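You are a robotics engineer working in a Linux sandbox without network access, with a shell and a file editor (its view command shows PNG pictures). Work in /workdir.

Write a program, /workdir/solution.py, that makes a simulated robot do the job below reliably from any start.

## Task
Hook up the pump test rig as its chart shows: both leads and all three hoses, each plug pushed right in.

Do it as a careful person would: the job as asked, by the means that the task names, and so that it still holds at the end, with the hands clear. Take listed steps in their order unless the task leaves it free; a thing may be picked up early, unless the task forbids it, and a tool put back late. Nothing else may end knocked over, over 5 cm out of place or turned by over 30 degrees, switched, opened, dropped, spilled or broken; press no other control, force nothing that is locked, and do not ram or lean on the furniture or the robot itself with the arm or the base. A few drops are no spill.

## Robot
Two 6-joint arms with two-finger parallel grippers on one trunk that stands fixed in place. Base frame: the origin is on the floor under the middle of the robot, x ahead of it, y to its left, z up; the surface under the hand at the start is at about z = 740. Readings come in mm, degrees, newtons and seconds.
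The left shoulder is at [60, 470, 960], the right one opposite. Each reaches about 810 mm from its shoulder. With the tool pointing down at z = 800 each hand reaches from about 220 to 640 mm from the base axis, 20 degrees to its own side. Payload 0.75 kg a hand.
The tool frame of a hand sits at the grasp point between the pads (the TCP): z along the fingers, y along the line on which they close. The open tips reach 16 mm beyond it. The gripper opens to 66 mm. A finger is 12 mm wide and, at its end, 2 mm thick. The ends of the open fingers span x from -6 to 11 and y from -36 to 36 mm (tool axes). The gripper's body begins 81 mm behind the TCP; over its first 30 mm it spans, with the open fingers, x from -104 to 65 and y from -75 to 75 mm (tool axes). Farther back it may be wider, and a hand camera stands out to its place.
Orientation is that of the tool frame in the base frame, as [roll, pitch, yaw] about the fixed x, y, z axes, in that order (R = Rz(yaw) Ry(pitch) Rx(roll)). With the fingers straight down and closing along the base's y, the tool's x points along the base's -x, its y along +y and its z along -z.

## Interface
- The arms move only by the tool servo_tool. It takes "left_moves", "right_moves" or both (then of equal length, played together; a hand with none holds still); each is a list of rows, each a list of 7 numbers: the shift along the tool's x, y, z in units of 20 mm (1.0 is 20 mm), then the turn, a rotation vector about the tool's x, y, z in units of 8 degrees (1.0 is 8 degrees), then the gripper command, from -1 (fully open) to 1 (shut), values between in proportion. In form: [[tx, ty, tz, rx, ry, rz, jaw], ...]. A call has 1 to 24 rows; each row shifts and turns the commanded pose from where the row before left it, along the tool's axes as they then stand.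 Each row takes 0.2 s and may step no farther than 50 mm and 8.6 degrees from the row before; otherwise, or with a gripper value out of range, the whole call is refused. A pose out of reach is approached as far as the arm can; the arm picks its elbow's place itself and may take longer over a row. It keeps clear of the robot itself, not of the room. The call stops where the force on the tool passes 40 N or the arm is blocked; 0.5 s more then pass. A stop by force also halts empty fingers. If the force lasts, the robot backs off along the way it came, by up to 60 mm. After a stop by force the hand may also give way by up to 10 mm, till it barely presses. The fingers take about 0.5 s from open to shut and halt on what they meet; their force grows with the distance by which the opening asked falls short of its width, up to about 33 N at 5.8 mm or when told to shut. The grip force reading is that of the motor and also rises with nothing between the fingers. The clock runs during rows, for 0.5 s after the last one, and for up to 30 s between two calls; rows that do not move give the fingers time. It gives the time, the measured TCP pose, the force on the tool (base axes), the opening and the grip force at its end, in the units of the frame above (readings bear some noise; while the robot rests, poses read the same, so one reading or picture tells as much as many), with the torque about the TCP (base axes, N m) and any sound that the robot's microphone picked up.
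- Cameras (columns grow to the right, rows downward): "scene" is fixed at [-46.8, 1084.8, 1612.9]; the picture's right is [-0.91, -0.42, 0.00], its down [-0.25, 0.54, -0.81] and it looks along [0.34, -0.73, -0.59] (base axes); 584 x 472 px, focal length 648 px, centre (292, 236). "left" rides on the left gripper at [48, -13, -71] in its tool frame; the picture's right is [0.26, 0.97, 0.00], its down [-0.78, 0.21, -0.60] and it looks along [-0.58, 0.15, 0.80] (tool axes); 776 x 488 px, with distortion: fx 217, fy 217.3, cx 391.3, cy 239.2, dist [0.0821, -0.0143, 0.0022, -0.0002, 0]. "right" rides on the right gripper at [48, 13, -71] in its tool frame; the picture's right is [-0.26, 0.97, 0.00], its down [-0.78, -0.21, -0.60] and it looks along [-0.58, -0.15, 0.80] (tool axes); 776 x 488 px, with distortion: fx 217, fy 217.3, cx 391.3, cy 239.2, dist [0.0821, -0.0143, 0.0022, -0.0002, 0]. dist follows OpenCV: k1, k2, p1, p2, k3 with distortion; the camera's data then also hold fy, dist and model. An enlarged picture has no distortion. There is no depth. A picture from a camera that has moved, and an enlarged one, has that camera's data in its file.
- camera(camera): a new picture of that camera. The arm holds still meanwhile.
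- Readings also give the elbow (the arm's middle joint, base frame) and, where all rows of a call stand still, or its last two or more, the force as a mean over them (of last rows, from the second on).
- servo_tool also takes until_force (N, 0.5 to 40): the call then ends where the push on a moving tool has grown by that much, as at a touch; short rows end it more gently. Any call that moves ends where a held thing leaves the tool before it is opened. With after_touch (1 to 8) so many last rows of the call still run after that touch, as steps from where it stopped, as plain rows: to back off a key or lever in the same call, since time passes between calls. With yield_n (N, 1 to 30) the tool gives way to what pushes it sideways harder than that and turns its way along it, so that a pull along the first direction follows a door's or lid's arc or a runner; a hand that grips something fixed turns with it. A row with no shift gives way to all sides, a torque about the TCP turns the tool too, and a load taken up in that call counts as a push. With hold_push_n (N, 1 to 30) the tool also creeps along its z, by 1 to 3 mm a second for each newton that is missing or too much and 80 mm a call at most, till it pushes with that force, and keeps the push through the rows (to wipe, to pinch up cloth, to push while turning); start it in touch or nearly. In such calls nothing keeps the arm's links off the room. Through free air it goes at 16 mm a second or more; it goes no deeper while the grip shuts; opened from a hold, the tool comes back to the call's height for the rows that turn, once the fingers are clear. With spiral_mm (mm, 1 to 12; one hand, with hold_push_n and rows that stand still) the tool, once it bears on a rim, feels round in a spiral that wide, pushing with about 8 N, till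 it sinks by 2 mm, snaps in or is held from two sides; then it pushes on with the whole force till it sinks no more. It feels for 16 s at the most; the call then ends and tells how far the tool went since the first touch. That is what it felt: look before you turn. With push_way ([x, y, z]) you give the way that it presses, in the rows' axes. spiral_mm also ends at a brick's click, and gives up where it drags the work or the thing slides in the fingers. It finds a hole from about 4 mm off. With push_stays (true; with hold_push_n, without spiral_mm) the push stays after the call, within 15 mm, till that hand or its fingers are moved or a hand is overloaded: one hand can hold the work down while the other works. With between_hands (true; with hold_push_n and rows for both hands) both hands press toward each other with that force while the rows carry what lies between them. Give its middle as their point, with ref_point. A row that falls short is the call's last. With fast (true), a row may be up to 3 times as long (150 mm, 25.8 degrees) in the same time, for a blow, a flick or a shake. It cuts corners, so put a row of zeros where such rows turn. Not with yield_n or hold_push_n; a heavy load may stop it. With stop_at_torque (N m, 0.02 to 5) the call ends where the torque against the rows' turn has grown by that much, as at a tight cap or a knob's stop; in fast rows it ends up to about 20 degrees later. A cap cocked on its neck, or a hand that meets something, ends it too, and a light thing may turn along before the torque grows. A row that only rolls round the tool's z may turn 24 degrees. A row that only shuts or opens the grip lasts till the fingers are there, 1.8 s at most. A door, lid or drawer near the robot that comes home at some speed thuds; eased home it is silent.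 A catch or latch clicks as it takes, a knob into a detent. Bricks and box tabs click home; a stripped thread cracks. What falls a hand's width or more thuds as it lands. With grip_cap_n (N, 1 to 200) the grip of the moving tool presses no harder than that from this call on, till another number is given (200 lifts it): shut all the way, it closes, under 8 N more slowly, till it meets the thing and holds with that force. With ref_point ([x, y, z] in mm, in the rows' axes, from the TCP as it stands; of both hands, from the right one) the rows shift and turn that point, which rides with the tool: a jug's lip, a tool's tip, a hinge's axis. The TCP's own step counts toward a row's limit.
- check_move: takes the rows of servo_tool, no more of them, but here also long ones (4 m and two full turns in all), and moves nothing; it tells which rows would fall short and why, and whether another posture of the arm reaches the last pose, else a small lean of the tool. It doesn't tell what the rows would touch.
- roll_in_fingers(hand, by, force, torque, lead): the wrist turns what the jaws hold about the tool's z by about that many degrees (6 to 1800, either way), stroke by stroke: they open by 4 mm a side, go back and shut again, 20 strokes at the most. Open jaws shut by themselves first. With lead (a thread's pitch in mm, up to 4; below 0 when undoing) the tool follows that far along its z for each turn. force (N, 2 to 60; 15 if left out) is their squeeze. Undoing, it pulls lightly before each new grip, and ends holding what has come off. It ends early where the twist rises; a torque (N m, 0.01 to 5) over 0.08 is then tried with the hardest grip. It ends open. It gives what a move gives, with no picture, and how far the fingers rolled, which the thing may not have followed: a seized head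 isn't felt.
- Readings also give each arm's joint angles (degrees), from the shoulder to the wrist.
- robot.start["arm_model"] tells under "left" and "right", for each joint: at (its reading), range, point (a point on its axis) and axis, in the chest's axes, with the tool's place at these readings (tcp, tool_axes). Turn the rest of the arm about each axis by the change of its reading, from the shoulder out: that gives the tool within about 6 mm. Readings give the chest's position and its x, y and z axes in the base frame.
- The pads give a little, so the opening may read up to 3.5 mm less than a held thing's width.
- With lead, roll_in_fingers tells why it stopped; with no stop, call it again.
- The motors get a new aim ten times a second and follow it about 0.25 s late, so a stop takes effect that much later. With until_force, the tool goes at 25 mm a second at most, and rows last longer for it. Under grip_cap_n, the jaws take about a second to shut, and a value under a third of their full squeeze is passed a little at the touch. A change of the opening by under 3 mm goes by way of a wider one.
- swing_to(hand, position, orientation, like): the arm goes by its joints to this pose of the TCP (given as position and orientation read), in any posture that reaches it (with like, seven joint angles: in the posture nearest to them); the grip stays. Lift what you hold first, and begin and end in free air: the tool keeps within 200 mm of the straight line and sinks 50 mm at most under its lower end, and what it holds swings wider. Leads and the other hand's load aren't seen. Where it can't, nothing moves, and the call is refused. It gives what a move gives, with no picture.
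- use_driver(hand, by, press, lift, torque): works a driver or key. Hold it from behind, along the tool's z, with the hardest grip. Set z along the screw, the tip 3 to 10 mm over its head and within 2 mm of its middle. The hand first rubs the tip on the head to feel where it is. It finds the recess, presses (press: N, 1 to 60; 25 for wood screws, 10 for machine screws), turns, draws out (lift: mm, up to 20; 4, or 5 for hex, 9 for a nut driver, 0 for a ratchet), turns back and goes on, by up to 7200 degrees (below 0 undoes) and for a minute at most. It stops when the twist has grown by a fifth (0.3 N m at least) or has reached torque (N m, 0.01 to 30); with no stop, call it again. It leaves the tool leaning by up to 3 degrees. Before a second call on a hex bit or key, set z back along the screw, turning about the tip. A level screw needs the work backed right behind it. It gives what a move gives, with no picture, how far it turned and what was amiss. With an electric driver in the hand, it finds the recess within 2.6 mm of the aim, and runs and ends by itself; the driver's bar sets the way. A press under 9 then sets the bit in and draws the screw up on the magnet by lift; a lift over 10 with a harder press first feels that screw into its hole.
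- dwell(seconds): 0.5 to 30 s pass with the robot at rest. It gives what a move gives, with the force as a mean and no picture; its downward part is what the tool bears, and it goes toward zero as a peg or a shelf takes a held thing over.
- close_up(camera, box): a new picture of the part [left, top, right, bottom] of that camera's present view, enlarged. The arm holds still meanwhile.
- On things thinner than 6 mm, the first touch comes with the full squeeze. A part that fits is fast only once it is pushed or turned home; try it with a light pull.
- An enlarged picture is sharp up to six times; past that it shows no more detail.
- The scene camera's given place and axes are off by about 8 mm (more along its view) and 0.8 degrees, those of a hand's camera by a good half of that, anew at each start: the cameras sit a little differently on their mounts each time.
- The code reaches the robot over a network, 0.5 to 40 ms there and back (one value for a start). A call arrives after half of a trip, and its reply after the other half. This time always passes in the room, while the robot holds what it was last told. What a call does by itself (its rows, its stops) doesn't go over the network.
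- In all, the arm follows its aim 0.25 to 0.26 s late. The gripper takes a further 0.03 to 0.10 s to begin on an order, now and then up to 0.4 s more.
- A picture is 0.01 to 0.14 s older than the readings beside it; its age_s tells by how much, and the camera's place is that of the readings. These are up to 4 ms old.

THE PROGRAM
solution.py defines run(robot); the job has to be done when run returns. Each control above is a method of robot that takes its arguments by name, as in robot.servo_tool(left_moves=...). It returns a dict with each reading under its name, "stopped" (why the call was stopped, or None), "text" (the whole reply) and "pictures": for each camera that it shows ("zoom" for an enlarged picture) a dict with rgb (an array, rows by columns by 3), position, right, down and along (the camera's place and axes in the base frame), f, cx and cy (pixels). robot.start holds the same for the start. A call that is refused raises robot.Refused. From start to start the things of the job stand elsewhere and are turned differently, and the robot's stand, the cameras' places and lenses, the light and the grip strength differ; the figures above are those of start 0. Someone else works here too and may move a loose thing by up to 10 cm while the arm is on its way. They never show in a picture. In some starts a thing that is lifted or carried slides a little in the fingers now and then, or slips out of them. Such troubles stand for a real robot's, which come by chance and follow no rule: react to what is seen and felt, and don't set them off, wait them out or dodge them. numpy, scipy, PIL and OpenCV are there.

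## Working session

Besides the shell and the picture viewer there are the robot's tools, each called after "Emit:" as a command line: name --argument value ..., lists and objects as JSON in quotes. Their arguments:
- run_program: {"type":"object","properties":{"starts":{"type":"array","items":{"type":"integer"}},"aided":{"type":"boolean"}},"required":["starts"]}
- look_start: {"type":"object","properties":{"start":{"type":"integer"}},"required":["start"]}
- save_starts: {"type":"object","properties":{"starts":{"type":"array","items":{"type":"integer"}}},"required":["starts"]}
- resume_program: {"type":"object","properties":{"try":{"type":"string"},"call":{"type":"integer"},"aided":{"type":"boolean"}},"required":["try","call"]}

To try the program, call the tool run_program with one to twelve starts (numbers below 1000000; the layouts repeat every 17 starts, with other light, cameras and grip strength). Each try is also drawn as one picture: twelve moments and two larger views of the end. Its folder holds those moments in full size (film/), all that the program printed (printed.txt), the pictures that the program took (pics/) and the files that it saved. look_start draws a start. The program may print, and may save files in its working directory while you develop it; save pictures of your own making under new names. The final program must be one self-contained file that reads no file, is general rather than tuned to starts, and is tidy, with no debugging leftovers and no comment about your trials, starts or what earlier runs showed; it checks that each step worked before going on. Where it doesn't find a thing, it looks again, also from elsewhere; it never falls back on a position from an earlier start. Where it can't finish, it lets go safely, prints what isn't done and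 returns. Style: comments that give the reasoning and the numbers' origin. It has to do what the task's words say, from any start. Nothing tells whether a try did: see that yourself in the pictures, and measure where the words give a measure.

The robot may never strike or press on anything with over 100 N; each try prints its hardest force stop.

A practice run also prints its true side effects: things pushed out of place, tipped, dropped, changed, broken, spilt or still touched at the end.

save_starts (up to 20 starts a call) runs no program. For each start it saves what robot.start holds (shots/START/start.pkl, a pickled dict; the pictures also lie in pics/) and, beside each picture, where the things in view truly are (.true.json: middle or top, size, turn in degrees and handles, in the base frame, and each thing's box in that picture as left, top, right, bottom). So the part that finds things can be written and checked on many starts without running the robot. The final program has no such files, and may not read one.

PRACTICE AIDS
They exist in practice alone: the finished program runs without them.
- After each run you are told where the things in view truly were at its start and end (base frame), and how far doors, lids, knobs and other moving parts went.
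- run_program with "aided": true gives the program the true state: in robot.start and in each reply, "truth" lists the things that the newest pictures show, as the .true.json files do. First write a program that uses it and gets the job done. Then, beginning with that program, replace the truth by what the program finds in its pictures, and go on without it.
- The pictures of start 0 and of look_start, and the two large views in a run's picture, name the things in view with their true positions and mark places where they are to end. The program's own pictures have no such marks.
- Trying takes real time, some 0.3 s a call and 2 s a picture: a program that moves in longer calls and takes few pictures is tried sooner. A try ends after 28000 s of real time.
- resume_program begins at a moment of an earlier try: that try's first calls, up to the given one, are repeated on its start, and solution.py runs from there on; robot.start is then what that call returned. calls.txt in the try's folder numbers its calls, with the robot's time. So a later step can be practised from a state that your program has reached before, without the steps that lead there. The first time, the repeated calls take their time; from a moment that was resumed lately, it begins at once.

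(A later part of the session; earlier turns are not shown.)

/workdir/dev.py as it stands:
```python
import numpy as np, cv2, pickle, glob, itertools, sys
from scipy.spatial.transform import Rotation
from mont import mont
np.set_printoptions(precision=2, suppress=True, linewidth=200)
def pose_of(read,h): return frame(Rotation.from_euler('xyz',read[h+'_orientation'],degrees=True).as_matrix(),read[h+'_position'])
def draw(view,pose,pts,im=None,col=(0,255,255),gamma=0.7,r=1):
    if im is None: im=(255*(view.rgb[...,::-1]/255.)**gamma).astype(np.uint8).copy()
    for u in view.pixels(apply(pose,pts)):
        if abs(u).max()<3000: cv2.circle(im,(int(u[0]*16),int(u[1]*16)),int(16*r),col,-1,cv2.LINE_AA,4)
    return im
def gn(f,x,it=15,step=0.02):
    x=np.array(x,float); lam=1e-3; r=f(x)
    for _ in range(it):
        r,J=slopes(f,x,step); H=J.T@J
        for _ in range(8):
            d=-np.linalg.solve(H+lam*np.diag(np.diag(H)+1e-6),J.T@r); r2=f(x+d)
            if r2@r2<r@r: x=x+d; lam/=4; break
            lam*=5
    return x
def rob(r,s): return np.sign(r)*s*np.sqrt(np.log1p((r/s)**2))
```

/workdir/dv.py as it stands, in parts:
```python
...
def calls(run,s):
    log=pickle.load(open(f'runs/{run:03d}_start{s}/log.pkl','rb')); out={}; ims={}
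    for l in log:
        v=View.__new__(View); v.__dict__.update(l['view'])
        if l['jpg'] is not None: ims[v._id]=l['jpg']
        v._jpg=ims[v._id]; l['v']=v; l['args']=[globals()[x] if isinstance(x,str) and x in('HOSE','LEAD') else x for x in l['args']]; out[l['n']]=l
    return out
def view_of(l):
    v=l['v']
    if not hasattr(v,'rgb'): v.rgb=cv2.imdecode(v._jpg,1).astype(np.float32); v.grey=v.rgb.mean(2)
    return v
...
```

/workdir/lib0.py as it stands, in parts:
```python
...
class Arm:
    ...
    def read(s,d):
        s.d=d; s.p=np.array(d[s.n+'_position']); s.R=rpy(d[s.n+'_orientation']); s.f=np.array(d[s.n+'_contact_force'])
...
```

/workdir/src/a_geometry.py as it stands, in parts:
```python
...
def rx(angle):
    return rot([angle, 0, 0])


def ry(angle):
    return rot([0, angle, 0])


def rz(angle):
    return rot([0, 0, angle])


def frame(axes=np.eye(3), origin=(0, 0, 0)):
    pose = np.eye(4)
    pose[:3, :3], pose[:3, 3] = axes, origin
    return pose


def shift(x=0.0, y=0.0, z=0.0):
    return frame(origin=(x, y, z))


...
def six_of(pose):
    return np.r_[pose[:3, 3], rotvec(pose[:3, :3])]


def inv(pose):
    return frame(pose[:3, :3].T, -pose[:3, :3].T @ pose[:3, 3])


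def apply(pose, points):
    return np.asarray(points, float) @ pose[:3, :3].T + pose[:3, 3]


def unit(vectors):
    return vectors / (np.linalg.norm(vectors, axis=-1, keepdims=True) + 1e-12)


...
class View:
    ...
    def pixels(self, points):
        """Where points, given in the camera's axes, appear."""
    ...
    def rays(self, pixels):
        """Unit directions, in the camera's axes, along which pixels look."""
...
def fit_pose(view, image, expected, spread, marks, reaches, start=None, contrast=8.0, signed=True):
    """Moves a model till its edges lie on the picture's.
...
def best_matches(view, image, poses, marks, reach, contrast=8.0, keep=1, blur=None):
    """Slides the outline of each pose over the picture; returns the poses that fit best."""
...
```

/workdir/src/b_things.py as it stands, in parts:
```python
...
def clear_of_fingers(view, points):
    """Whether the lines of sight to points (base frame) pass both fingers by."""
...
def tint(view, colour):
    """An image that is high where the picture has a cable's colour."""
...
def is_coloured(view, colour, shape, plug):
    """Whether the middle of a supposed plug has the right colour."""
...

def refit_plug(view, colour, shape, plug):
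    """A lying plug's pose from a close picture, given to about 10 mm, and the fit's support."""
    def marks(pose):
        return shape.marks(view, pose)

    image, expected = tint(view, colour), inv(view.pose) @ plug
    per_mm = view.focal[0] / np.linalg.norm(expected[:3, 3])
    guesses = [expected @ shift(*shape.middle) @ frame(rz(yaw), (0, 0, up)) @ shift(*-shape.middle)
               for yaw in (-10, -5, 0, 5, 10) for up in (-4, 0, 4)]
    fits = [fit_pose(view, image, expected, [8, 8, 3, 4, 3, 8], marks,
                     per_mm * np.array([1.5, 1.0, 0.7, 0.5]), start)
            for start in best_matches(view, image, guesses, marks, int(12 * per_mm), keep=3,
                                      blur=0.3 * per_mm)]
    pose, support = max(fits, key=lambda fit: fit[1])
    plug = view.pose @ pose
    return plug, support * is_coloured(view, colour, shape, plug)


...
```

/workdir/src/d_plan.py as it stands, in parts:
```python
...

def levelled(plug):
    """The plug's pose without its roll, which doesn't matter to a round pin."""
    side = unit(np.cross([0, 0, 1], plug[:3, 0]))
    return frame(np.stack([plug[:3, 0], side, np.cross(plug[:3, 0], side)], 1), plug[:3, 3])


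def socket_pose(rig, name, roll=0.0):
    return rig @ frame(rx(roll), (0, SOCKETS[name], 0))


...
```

View /workdir/tmp/m.png

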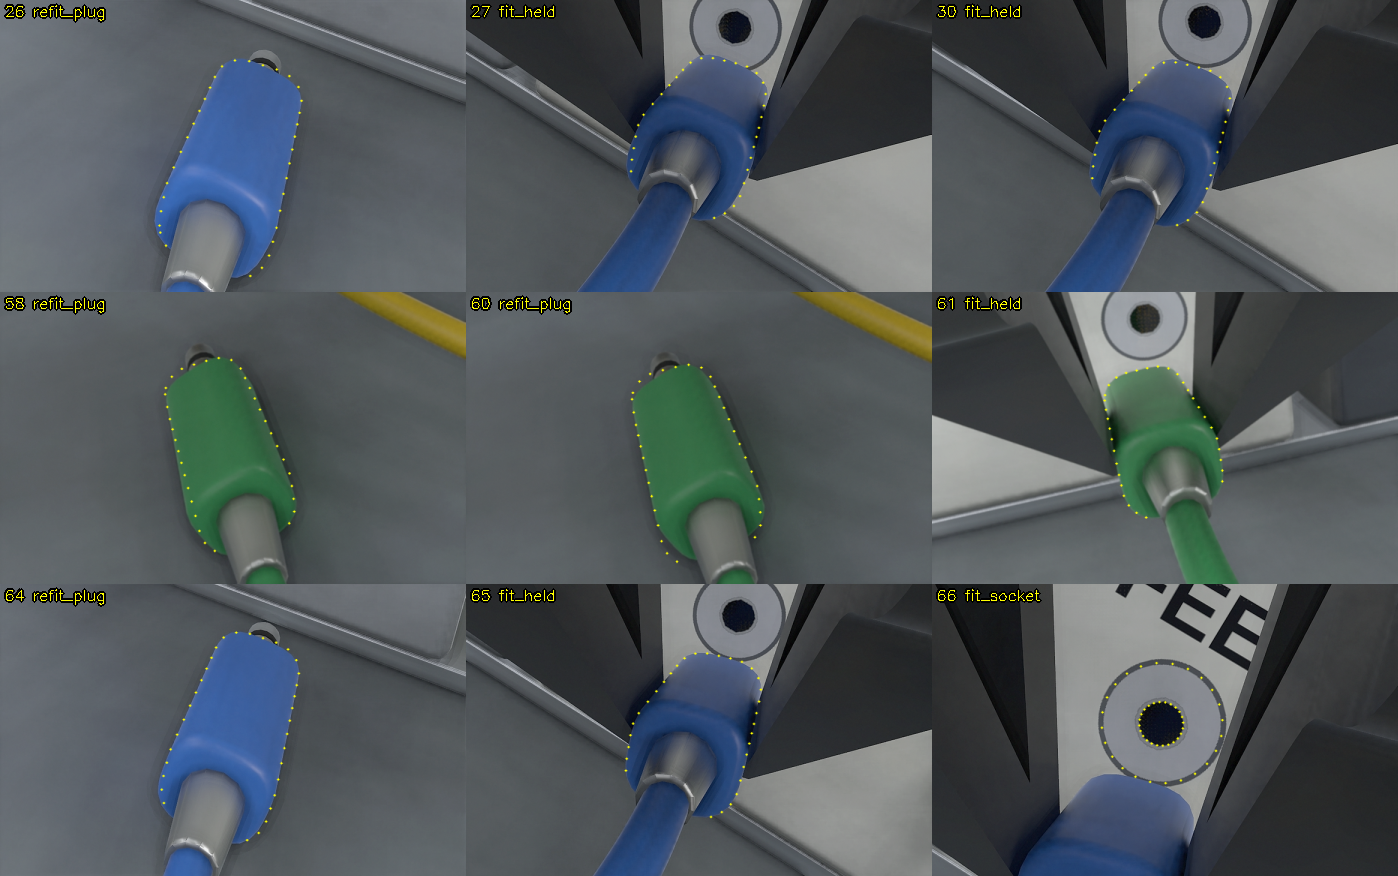

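```bash
cd /workdir && python3 - <<'E'
p='src/b_things.py'; s=open(p).read()
old=s[s.index('def refit_plug('):]
new='''def levelled(plug, up=(0, 0, 1)):
    """The plug's pose without its roll, which doesn't matter to a round pin."""
    side = unit(np.cross(up, plug[:3, 0]))
    return frame(np.stack([plug[:3, 0], side, np.cross(plug[:3, 0], side)], 1), plug[:3, 3])


def fit_rolled(view, image, expected, spread, marks, reaches, starts):
    """The best fit of a plug that its cable's twist may have rolled to any angle."""
    fits = [fit_pose(view, image, expected @ frame(rx(roll)), spread, marks, reaches,
                     start @ frame(rx(roll))) for start in starts for roll in (0, -22, 22, 45)]
    return max(fits, key=lambda fit: fit[1])


def refit_plug(view, colour, shape, plug):
    """A lying plug's pose from a close picture, given to about 10 mm, and the fit's support."""
    def marks(pose):
        return shape.marks(view, pose)

    image, expected = tint(view, colour), inv(view.pose) @ levelled(plug)
    per_mm = view.focal[0] / np.linalg.norm(expected[:3, 3])
    guesses = [expected @ shift(*shape.middle) @ frame(rz(yaw), (0, 0, up)) @ shift(*-shape.middle)
               for yaw in (-10, -5, 0, 5, 10) for up in (-4, 0, 4)]
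    starts = best_matches(view, image, guesses, marks, int(12 * per_mm), keep=3, blur=0.3 * per_mm)
    pose, support = fit_rolled(view, image, expected, [6, 6, 4, 10, 4, 6], marks,
                               per_mm * np.array([1.5, 1.0, 0.7, 0.5]), starts)
    plug = levelled(view.pose @ pose)
    return plug, support * is_coloured(view, colour, shape, plug)


def fit_held(view, colour, shape, held):
    """A gripped plug's pose in the tool frame, given roughly, and the fit's support.

    The pads keep it in their middle plane, so it can only slide and pivot in that plane.
    """
    tool = inv(view.pose) @ view.tool

    def marks(pose):
        points, normals = shape.marks(view, pose)
        if colour != "black":
            return points, normals
        # Black on the black fingers shows no edge: keep the points with open view beyond them.
        beyond = view.rays(view.pixels(apply(pose, points)) + 0.7 * per_mm * normals) * 130
        free = clear_of_fingers(view, apply(view.pose, beyond))
        return points[free], normals[free]

    image, expected = tint(view, colour), tool @ held
    per_mm = view.focal[0] / np.linalg.norm(expected[:3, 3])
    guesses = [expected @ shift(*shape.middle) @ frame(ry(pitch), (along, 0, 0))
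               @ shift(*-shape.middle) for pitch in (-12, -6, 0, 6, 12) for along in (-4, 0, 4)]
    starts = best_matches(view, image, guesses, marks, int(3 * per_mm), keep=3, blur=0.25 * per_mm)
    pose, support = fit_rolled(view, image, expected, [4, 0.5, 4, 10, 6, 1], marks,
                               per_mm * np.array([1.2, 0.8, 0.5, 0.4]), starts)
    return levelled(inv(tool) @ pose, held[:3, 2]), support
'''
s=s.replace(old,new)
# roll is applied after the offsets, so that the spreads keep their axes
s=s.replace('''    fits = [fit_pose(view, image, expected @ frame(rx(roll)), spread, marks, reaches,
                     start @ frame(rx(roll))) for start in starts for roll in (0, -22, 22, 45)]
    return max(fits, key=lambda fit: fit[1])''','''    def rolled(roll):
        def rolled_marks(pose):
            points, normals = marks(pose @ frame(rx(roll)))
            return points @ rx(roll).T, normals
        return rolled_marks

    fits = [fit_pose(view, image, expected, spread, rolled(roll), reaches, start)
            for start in starts for roll in (0, -22, 22, 45)]
    return max(fits, key=lambda fit: fit[1])''')
open(p,'w').write(s)
p='src/d_plan.py'; s=open(p).read()
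old=s[s.index('def levelled('):s.index('def socket_pose')]
open(p,'w').write(s.replace(old,''))
E
cat > t4.py <<'E'
exec(open('dv.py').read())
import time
np.set_printoptions(precision=1)
C=calls(int(sys.argv[1]),int(sys.argv[2]))
for n,l in C.items():
    if l['fn'] in sys.argv[3:]:
        t=time.time(); r=globals()[l['fn']](view_of(l),*l['args']); g=l['args'][-1]
        print(n,l['fn'],l['args'][0],'old %.2f'%l['res'][1],six_of(inv(g)@l['res'][0]),'new %.2f'%r[1],six_of(inv(g)@r[0]),'%.1f'%r[0][2,3],'%.1fs'%(time.time()-t))
E
OMP_NUM_THREADS=1 python3 t4.py 14 1 refit_plug; OMP_NUM_THREADS=1 python3 t4.py 14 1 fit_held
```

```text
22 refit_plug blue old 1.00 [-0.5 -1.6  0.6 -0.8  0.5 -1. ] new 1.00 [-0.5 -1.6  0.5 -0.   0.5 -1. ] 747.9 1.2s
26 refit_plug blue old 0.65 [-0.8 -1.2 -0.5  2.1 -0.1 -0.6] new 1.00 [-0.8 -0.8 -0.7  0.   1.  -0.5] 748.9 1.0s
29 refit_plug blue old 0.68 [-0.7 -0.9  1.6 -0.8 -0.1 -0. ] new 1.00 [-1.  -0.4  1.5  0.  -0.5  0.1] 750.6 1.0s
32 refit_plug black old 1.00 [ 0.3 -0.9  0.1  0.5 -1.5 -0.5] new 1.00 [ 0.3 -0.9  0.1 -0.  -1.7 -0.6] 747.0 0.9s
36 refit_plug black old 0.80 [-0.5 -1.5  0.6  2.5  0.1 -0.3] new 1.00 [-0.7 -1.3  1.  -0.  -0.4 -0.3] 748.1 1.0s
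40 refit_plug red old 1.00 [ 0.4 -2.   0.2 -0.2  0.2  0.1] new 1.00 [ 0.4 -2.   0.2  0.   0.2  0.1] 747.9 1.3s
44 refit_plug red old 0.74 [-2.1 -1.7  3.6 -2.6  0.5 -0.1] new 1.00 [ 0.4 -1.1  0.6 -0.   0.2 -0.1] 749.4 1.1s
48 refit_plug yellow old 1.00 [-2.2  0.6  0.6  1.1  1.3  0.6] new 1.00 [-2.1  0.6  0.6 -0.   1.1  0.7] 746.0 1.4s
54 refit_plug green old 1.00 [-3.5  2.8 -0.7 -0.5  2.3  0.5] new 1.00 [-3.5  2.8 -0.7 -0.   2.3  0.5] 745.2 1.1s
58 refit_plug green old 0.41 [-1.1  2.4  0.4  0.1  0.4  2.6] new 1.00 [-1.1  1.4 -0.1  0.   0.9 -0.7] 747.2 1.3s
60 refit_plug green old 0.64 [-4.9  2.6  2.3  1.8  0.7  0.4] new 1.00 [-1.7  1.7 -0.9  0.   0.9 -0.1] 746.4 1.3s
64 refit_plug blue old 0.74 [-1.8 -0.9  3.2  4.4  0.1  0.2] new 1.00 [-2.1 -0.7  3.2 -0.  -0.1  0.2] 753.6 1.1s
23 fit_held blue old 0.84 [-0.4  0.1  1.2  0.1 -0.2  0.2] new 0.84 [-0.4  0.1  1.2  0.  -0.2  0.2] 19.8 0.4s
27 fit_held blue old 0.40 [ 1.5  0.1  0.9  0.6 -0.8 -0.1] new 0.88 [-0.1  0.   1.4 -0.   0.1  0.1] 22.3 0.4s
30 fit_held blue old 0.38 [ 1.   0.   0.6  0.7 -2.1 -0.5] new 0.89 [-0.8 -0.1  1.1  0.  -0.5  0. ] 20.6 0.4s
33 fit_held black old 0.95 [-0.5  0.1  1.5 -0.   1.6  0.2] new 1.00 [ 0.3 -0.1  1.6 -0.  -0.8 -1.1] 19.6 0.5s
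37 fit_held black old 1.00 [ 0.2  0.2  3.  -0.3 -0.3  0.5] new 1.00 [ 0.2  0.1  3.1  0.  -0.6  0.2] 14.5 0.5s
41 fit_held red old 0.81 [-0.2 -0.1  1.5  0.   0.2 -0.2] new 0.82 [ 0.2 -0.2  1.4 -0.  -1.2 -0.5] 16.1 0.4s
45 fit_held red old 0.77 [ 2.4 -0.1 -1.3  1.6 -3.  -0.2] new 0.85 [ 2.2 -0.  -1.3  0.  -2.2  0. ] 16.9 0.4s
49 fit_held yellow old 0.86 [-0.9  0.1  0.5 -0.1  0.4 -0.3] new 0.89 [-1.   0.1  0.6  0.   0.5 -0.4] 20.6 0.4s
55 fit_held green old 0.77 [-0.3 -0.1  0.7  0.1 -0.9 -0.2] new 0.80 [-0.5 -0.1  0.7 -0.  -0.7 -0.4] 21.2 0.4s
61 fit_held green old 0.79 [ 2.1 -0.4 -2.6 -1.2  0.2 -1. ] new 0.79 [ 2.1 -0.4 -2.5  0.   0.4 -1.1] 24.5 0.4s
65 fit_held blue old 0.74 [-0.9  0.1 -0.3  0.7 -1.9  0.5] new 0.87 [-1.1  0.1 -0.3  0.  -1.3  0.8] 22.2 0.4s
```

```bash
cd /workdir && cat src/e_job.py | sed -n 1,175p && sed -n '/^def ease/,/^def view_pose/p' src/d_plan.py
```

```text
# ------------------------------------------------------------------------------------ job

class Cable:
    """A lead or a hose, with the sockets that the chart gives it, the left one first."""

    def __init__(self, colour, shape, *sockets):
        self.colour, self.shape, self.sockets = colour, shape, sockets
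        self.free = list(sockets)  # the sockets that still lack their plug
        self.plugs = []            # where its loose plugs were last seen, in the rig's frame
        self.failures = 0


class Job:
    def __init__(self, robot):
        self.robot = robot
        self.arms = [Arm(robot, "right"), Arm(robot, "left")]
        self.active = None
        self.cables = [Cable("red", LEAD, "TIMER IN", "SUPPLY OUT"),
                       Cable("black", LEAD, "TIMER OUT", "PUMP POWER"),
                       Cable("blue", HOSE, "PUMP IN", "TANK FEED"),
                       Cable("yellow", HOSE, "PUMP OUT", "GAUGE IN"),
                       Cable("green", HOSE, "TANK RETURN", "GAUGE OUT")]

    # Moving about

    def park(self, arm):
        """Takes an arm back to its own side, out of the other's way."""
        self.hop(arm, hand_pose([250, 440 * arm.side, 1010], 15))

    def use(self, arm):
        if self.active not in (None, arm):
            self.park(self.active)
        self.active = arm

    def hop(self, arm, *waypoints):
        """Goes up, across as low as the rig and the cables allow, and down to the waypoints."""
        ends = arm.pose, waypoints[0]
        for height in np.arange(TABLE + 130, 1000, 25):
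            start, goal = (shift(z=max(0, height - end[2, 3])) @ end for end in ends)
            if arm.rig is None or all(clearance(arm.rig, pose) > 15
                                      for pose in arm.path(start, goal, 25)):
                break
        arm.travel(start, goal, *waypoints)

    def go_and_view(self, spot):
        """Brings a hand's camera over a spot (rig frame) and returns its arm, or None."""
        options = []
        for arm in self.arms:
            for pitch in (0, 10, 20, 30):
                pose = view_pose(apply(arm.rig, spot), pitch)
                if ease(arm, [pose]) > 5:
                    options.append((pitch + 15 * (arm is not self.active), arm, pose))
        if not options:
            return None
        _, arm, pose = min(options, key=lambda option: option[0])
        self.use(arm)
        self.hop(arm, pose)
        return arm

    # Finding things

    def survey(self, arm):
        """Finds the rig with one arm, and by that the errors of its camera and its joints."""
        self.use(arm)
        side = arm.side
        for y, pitch in ((150, 50), (300, 35), (50, 60)):  # the wall or the table as a ground
            arm.travel(hand_pose([420, side * y, 1050], pitch))
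            if arm.find_mount():
                break
        good = 0
        for x, y, pitch, yaw in ((400, 40, 45, 0), (410, 260, 35, -20), (380, 150, 55, 0),
                                 (360, 0, 35, 0), (380, 330, 45, -30), (330, 120, 30, -10)):
            arm.travel(hand_pose([x, side * y, 950], pitch, side * yaw))
            good += arm.sight_rig() >= 5
            if good == 2:
                break
        if arm.rig is None:
            raise Failed("the rig's sockets were not found")
        # Two more looks from close by, at the two ends of this arm's part of the rig.
        x, y = arm.rig[:2, 3]
        far_end, pitch = (200, 15) if side > 0 else (-380, 30)
        for pose in (hand_pose([x - 90, y + far_end, 860], pitch),
                     hand_pose([x - 90, side * 30, 850], 45)):
            self.hop(arm, pose)
            arm.sight_rig()

    def search(self, cables, spots):
        """Looks over the table, spot by spot, till it has found the loose plugs of these cables."""
        found = {cable: [] for cable in cables}
        for x, y in spots:
            arm = self.go_and_view([x, y, 8 - SOCKET_HEIGHT])
            if arm is None:
                continue
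            view = arm.look()
            for cable in cables:
                for support, plug in find_plugs(view, cable.colour, cable.shape, arm.rig):
                    # Of two equally clear sightings, the nearer one is the more exact.
                    distance = np.linalg.norm(plug[:3, 3] - view.pose[:3, 3])
                    found[cable].append((support - distance / 2000, inv(arm.rig) @ plug))
                found[cable] = distinct(found[cable], cable.shape, 22)[:len(cable.free)]
            if all(sum(worth > 0.6 for worth, _ in found[cable]) == len(cable.free)
                   for cable in cables):
                break
        for cable in cables:
            cable.plugs = sorted((plug for _, plug in found[cable]), key=lambda plug: -plug[1, 3])
            print(cable.colour, [(round(w, 2), p[:3, 3].round(), round(heading(p))) for w, p in found[cable]])

    # One plug

    def choose(self, cable):
        """The plug to take next and its socket; left goes to left, so the U isn't twisted."""
        pairs = list(zip(cable.plugs, cable.free))
        if len(cable.plugs) < len(cable.free):
            pairs = [(cable.plugs[0], socket) for socket in cable.free]

        def cost(pair):
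            plug, socket = pair
            course = lying_course(socket_pose(np.eye(4), socket))
            return (abs(plug[1, 3] - SOCKETS[socket]) / 150
                    + sum(crowding(course, other) for other in cable.plugs if other is not plug))

        pairs.sort(key=cost)
        return pairs[cable.failures % len(pairs)]

    def pick(self, arm, cable, plug, pitch):
        """Grips a lying plug (rig frame); returns its pose in the tool frame."""
        shape, tool = cable.shape, inv(held_at(pitch))
        plug = arm.rig @ plug
        self.use(arm)
        self.hop(arm, shift(z=LOOK_HEIGHT) @ levelled(plug) @ tool)
        guess = plug
        plug, support = refit_plug(arm.look(apply(plug, shape.middle), 85), cable.colour, shape,
                                   levelled(plug))
        print(' refit', round(support, 2), six_of(inv(levelled(guess)) @ plug), round(plug[2, 3], 1))
        if support < 0.5:
            raise Failed("the plug doesn't show where it was seen")
        grasp = levelled(plug) @ tool
        arm.grip(shape.width + 13)
        arm.travel(shift(z=22) @ grasp, step=10)
        arm.travel(grasp, step=8)
        off = apply(inv(levelled(plug)) @ arm.pose, PAD_POINT) + [GRIP_BACK, 0, 0]
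        print(' off', off, arm.force)
        arm.grip(0)
        print(' grip', arm.width)
        return held_at(pitch) @ shift(-off[0], 0, -off[2])

    def check_grip(self, arm, shape):
        # The pads give about 1 mm; a plug gripped by its corners is 2 mm wider, a cable more.
        if not shape.width - 3 < arm.width < shape.width + 2:
            raise Failed(f"the fingers hold {arm.width:.1f} mm, which isn't one plug")

    def line_up(self, arm, cable, held, mouth):
        """Shows plug and socket to the camera together; returns their poses as it sees them."""
        shape = cable.shape
        for _ in range(3):
            # Held a little low and toward the camera's side, the plug leaves the ring in view.
            eye = apply(inv(held), arm.mount[:3, 3])
            drop = max(0, RING_RADIUS + shape.width / 2
                       + STAND_OFF * (eye[2] - shape.width / 2) / eye[0])
            arm.travel(mouth @ shift(-STAND_OFF, 0.4 * eye[1], -drop) @ inv(held), step=15)
            self.check_grip(arm, shape)
            before = held
            held, support = fit_held(arm.look(apply(arm.pose @ held, [-20, 0, 0]), 90),
                                     cable.colour, shape, held)
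            change = six_of(inv(before) @ held)
            print(' held', round(support, 2), change, arm.width)
            if support < 0.4:
                raise Failed("the plug doesn't show between the fingers")
            if ease(arm, [mouth @ inv(held)]) < -3 or apply(inv(held), PAD_POINT)[0] > -9:
                raise Failed("the plug has slid too far in the fingers")
            if np.abs(change).max() < 4:
                break
        guess = mouth
        mouth, support = fit_socket(arm.look(mouth[:3, 3], 65), mouth, shape.hole_radius)
def ease(arm, poses):
    """How comfortably the arm takes these poses; below 0 it can't, or comes too near the rig."""
    worst = min(arm.margin(pose) for pose in poses)
    if worst < 0:
        return worst
    return min(worst, 12, min(clearance(arm.rig, pose) - 4 for pose in poses))


def plan(arm, plug, socket):
    """The best (score, pitch, roll) for one arm to take a plug (rig frame) to a socket, or None.

    A lean of 30 degrees suits both the view and the push. More lean, and a roll about the
    pin toward the shoulder, reach farther; less keeps the wrist bent straight ahead of it.
    """
    options = []
    for pitch in range(5, 50, 5):
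        tool = inv(held_at(pitch))
        grasp = levelled(arm.rig @ plug) @ tool
        at_plug = ease(arm, [grasp, shift(z=LOOK_HEIGHT) @ grasp])
        for roll in (0, -10, 10, -20, 20, -30, 30) if at_plug >= 0 else ():
            mouth = socket_pose(arm.rig, socket, roll)
            poses = [mouth @ shift(*way) @ tool for way in (
                (0, 0, 0), (-STAND_OFF, 0, -10), (-STAND_OFF, 0, CARRY_HEIGHT))]
            worst = min(at_plug, ease(arm, poses), arm.margin(mouth @ shift(10) @ tool))
            if worst >= 0:
                options.append((worst - 0.15 * abs(pitch - 30) - 0.15 * abs(roll), pitch, roll))
    return max(options, default=None)


def view_pose(spot, pitch):
```

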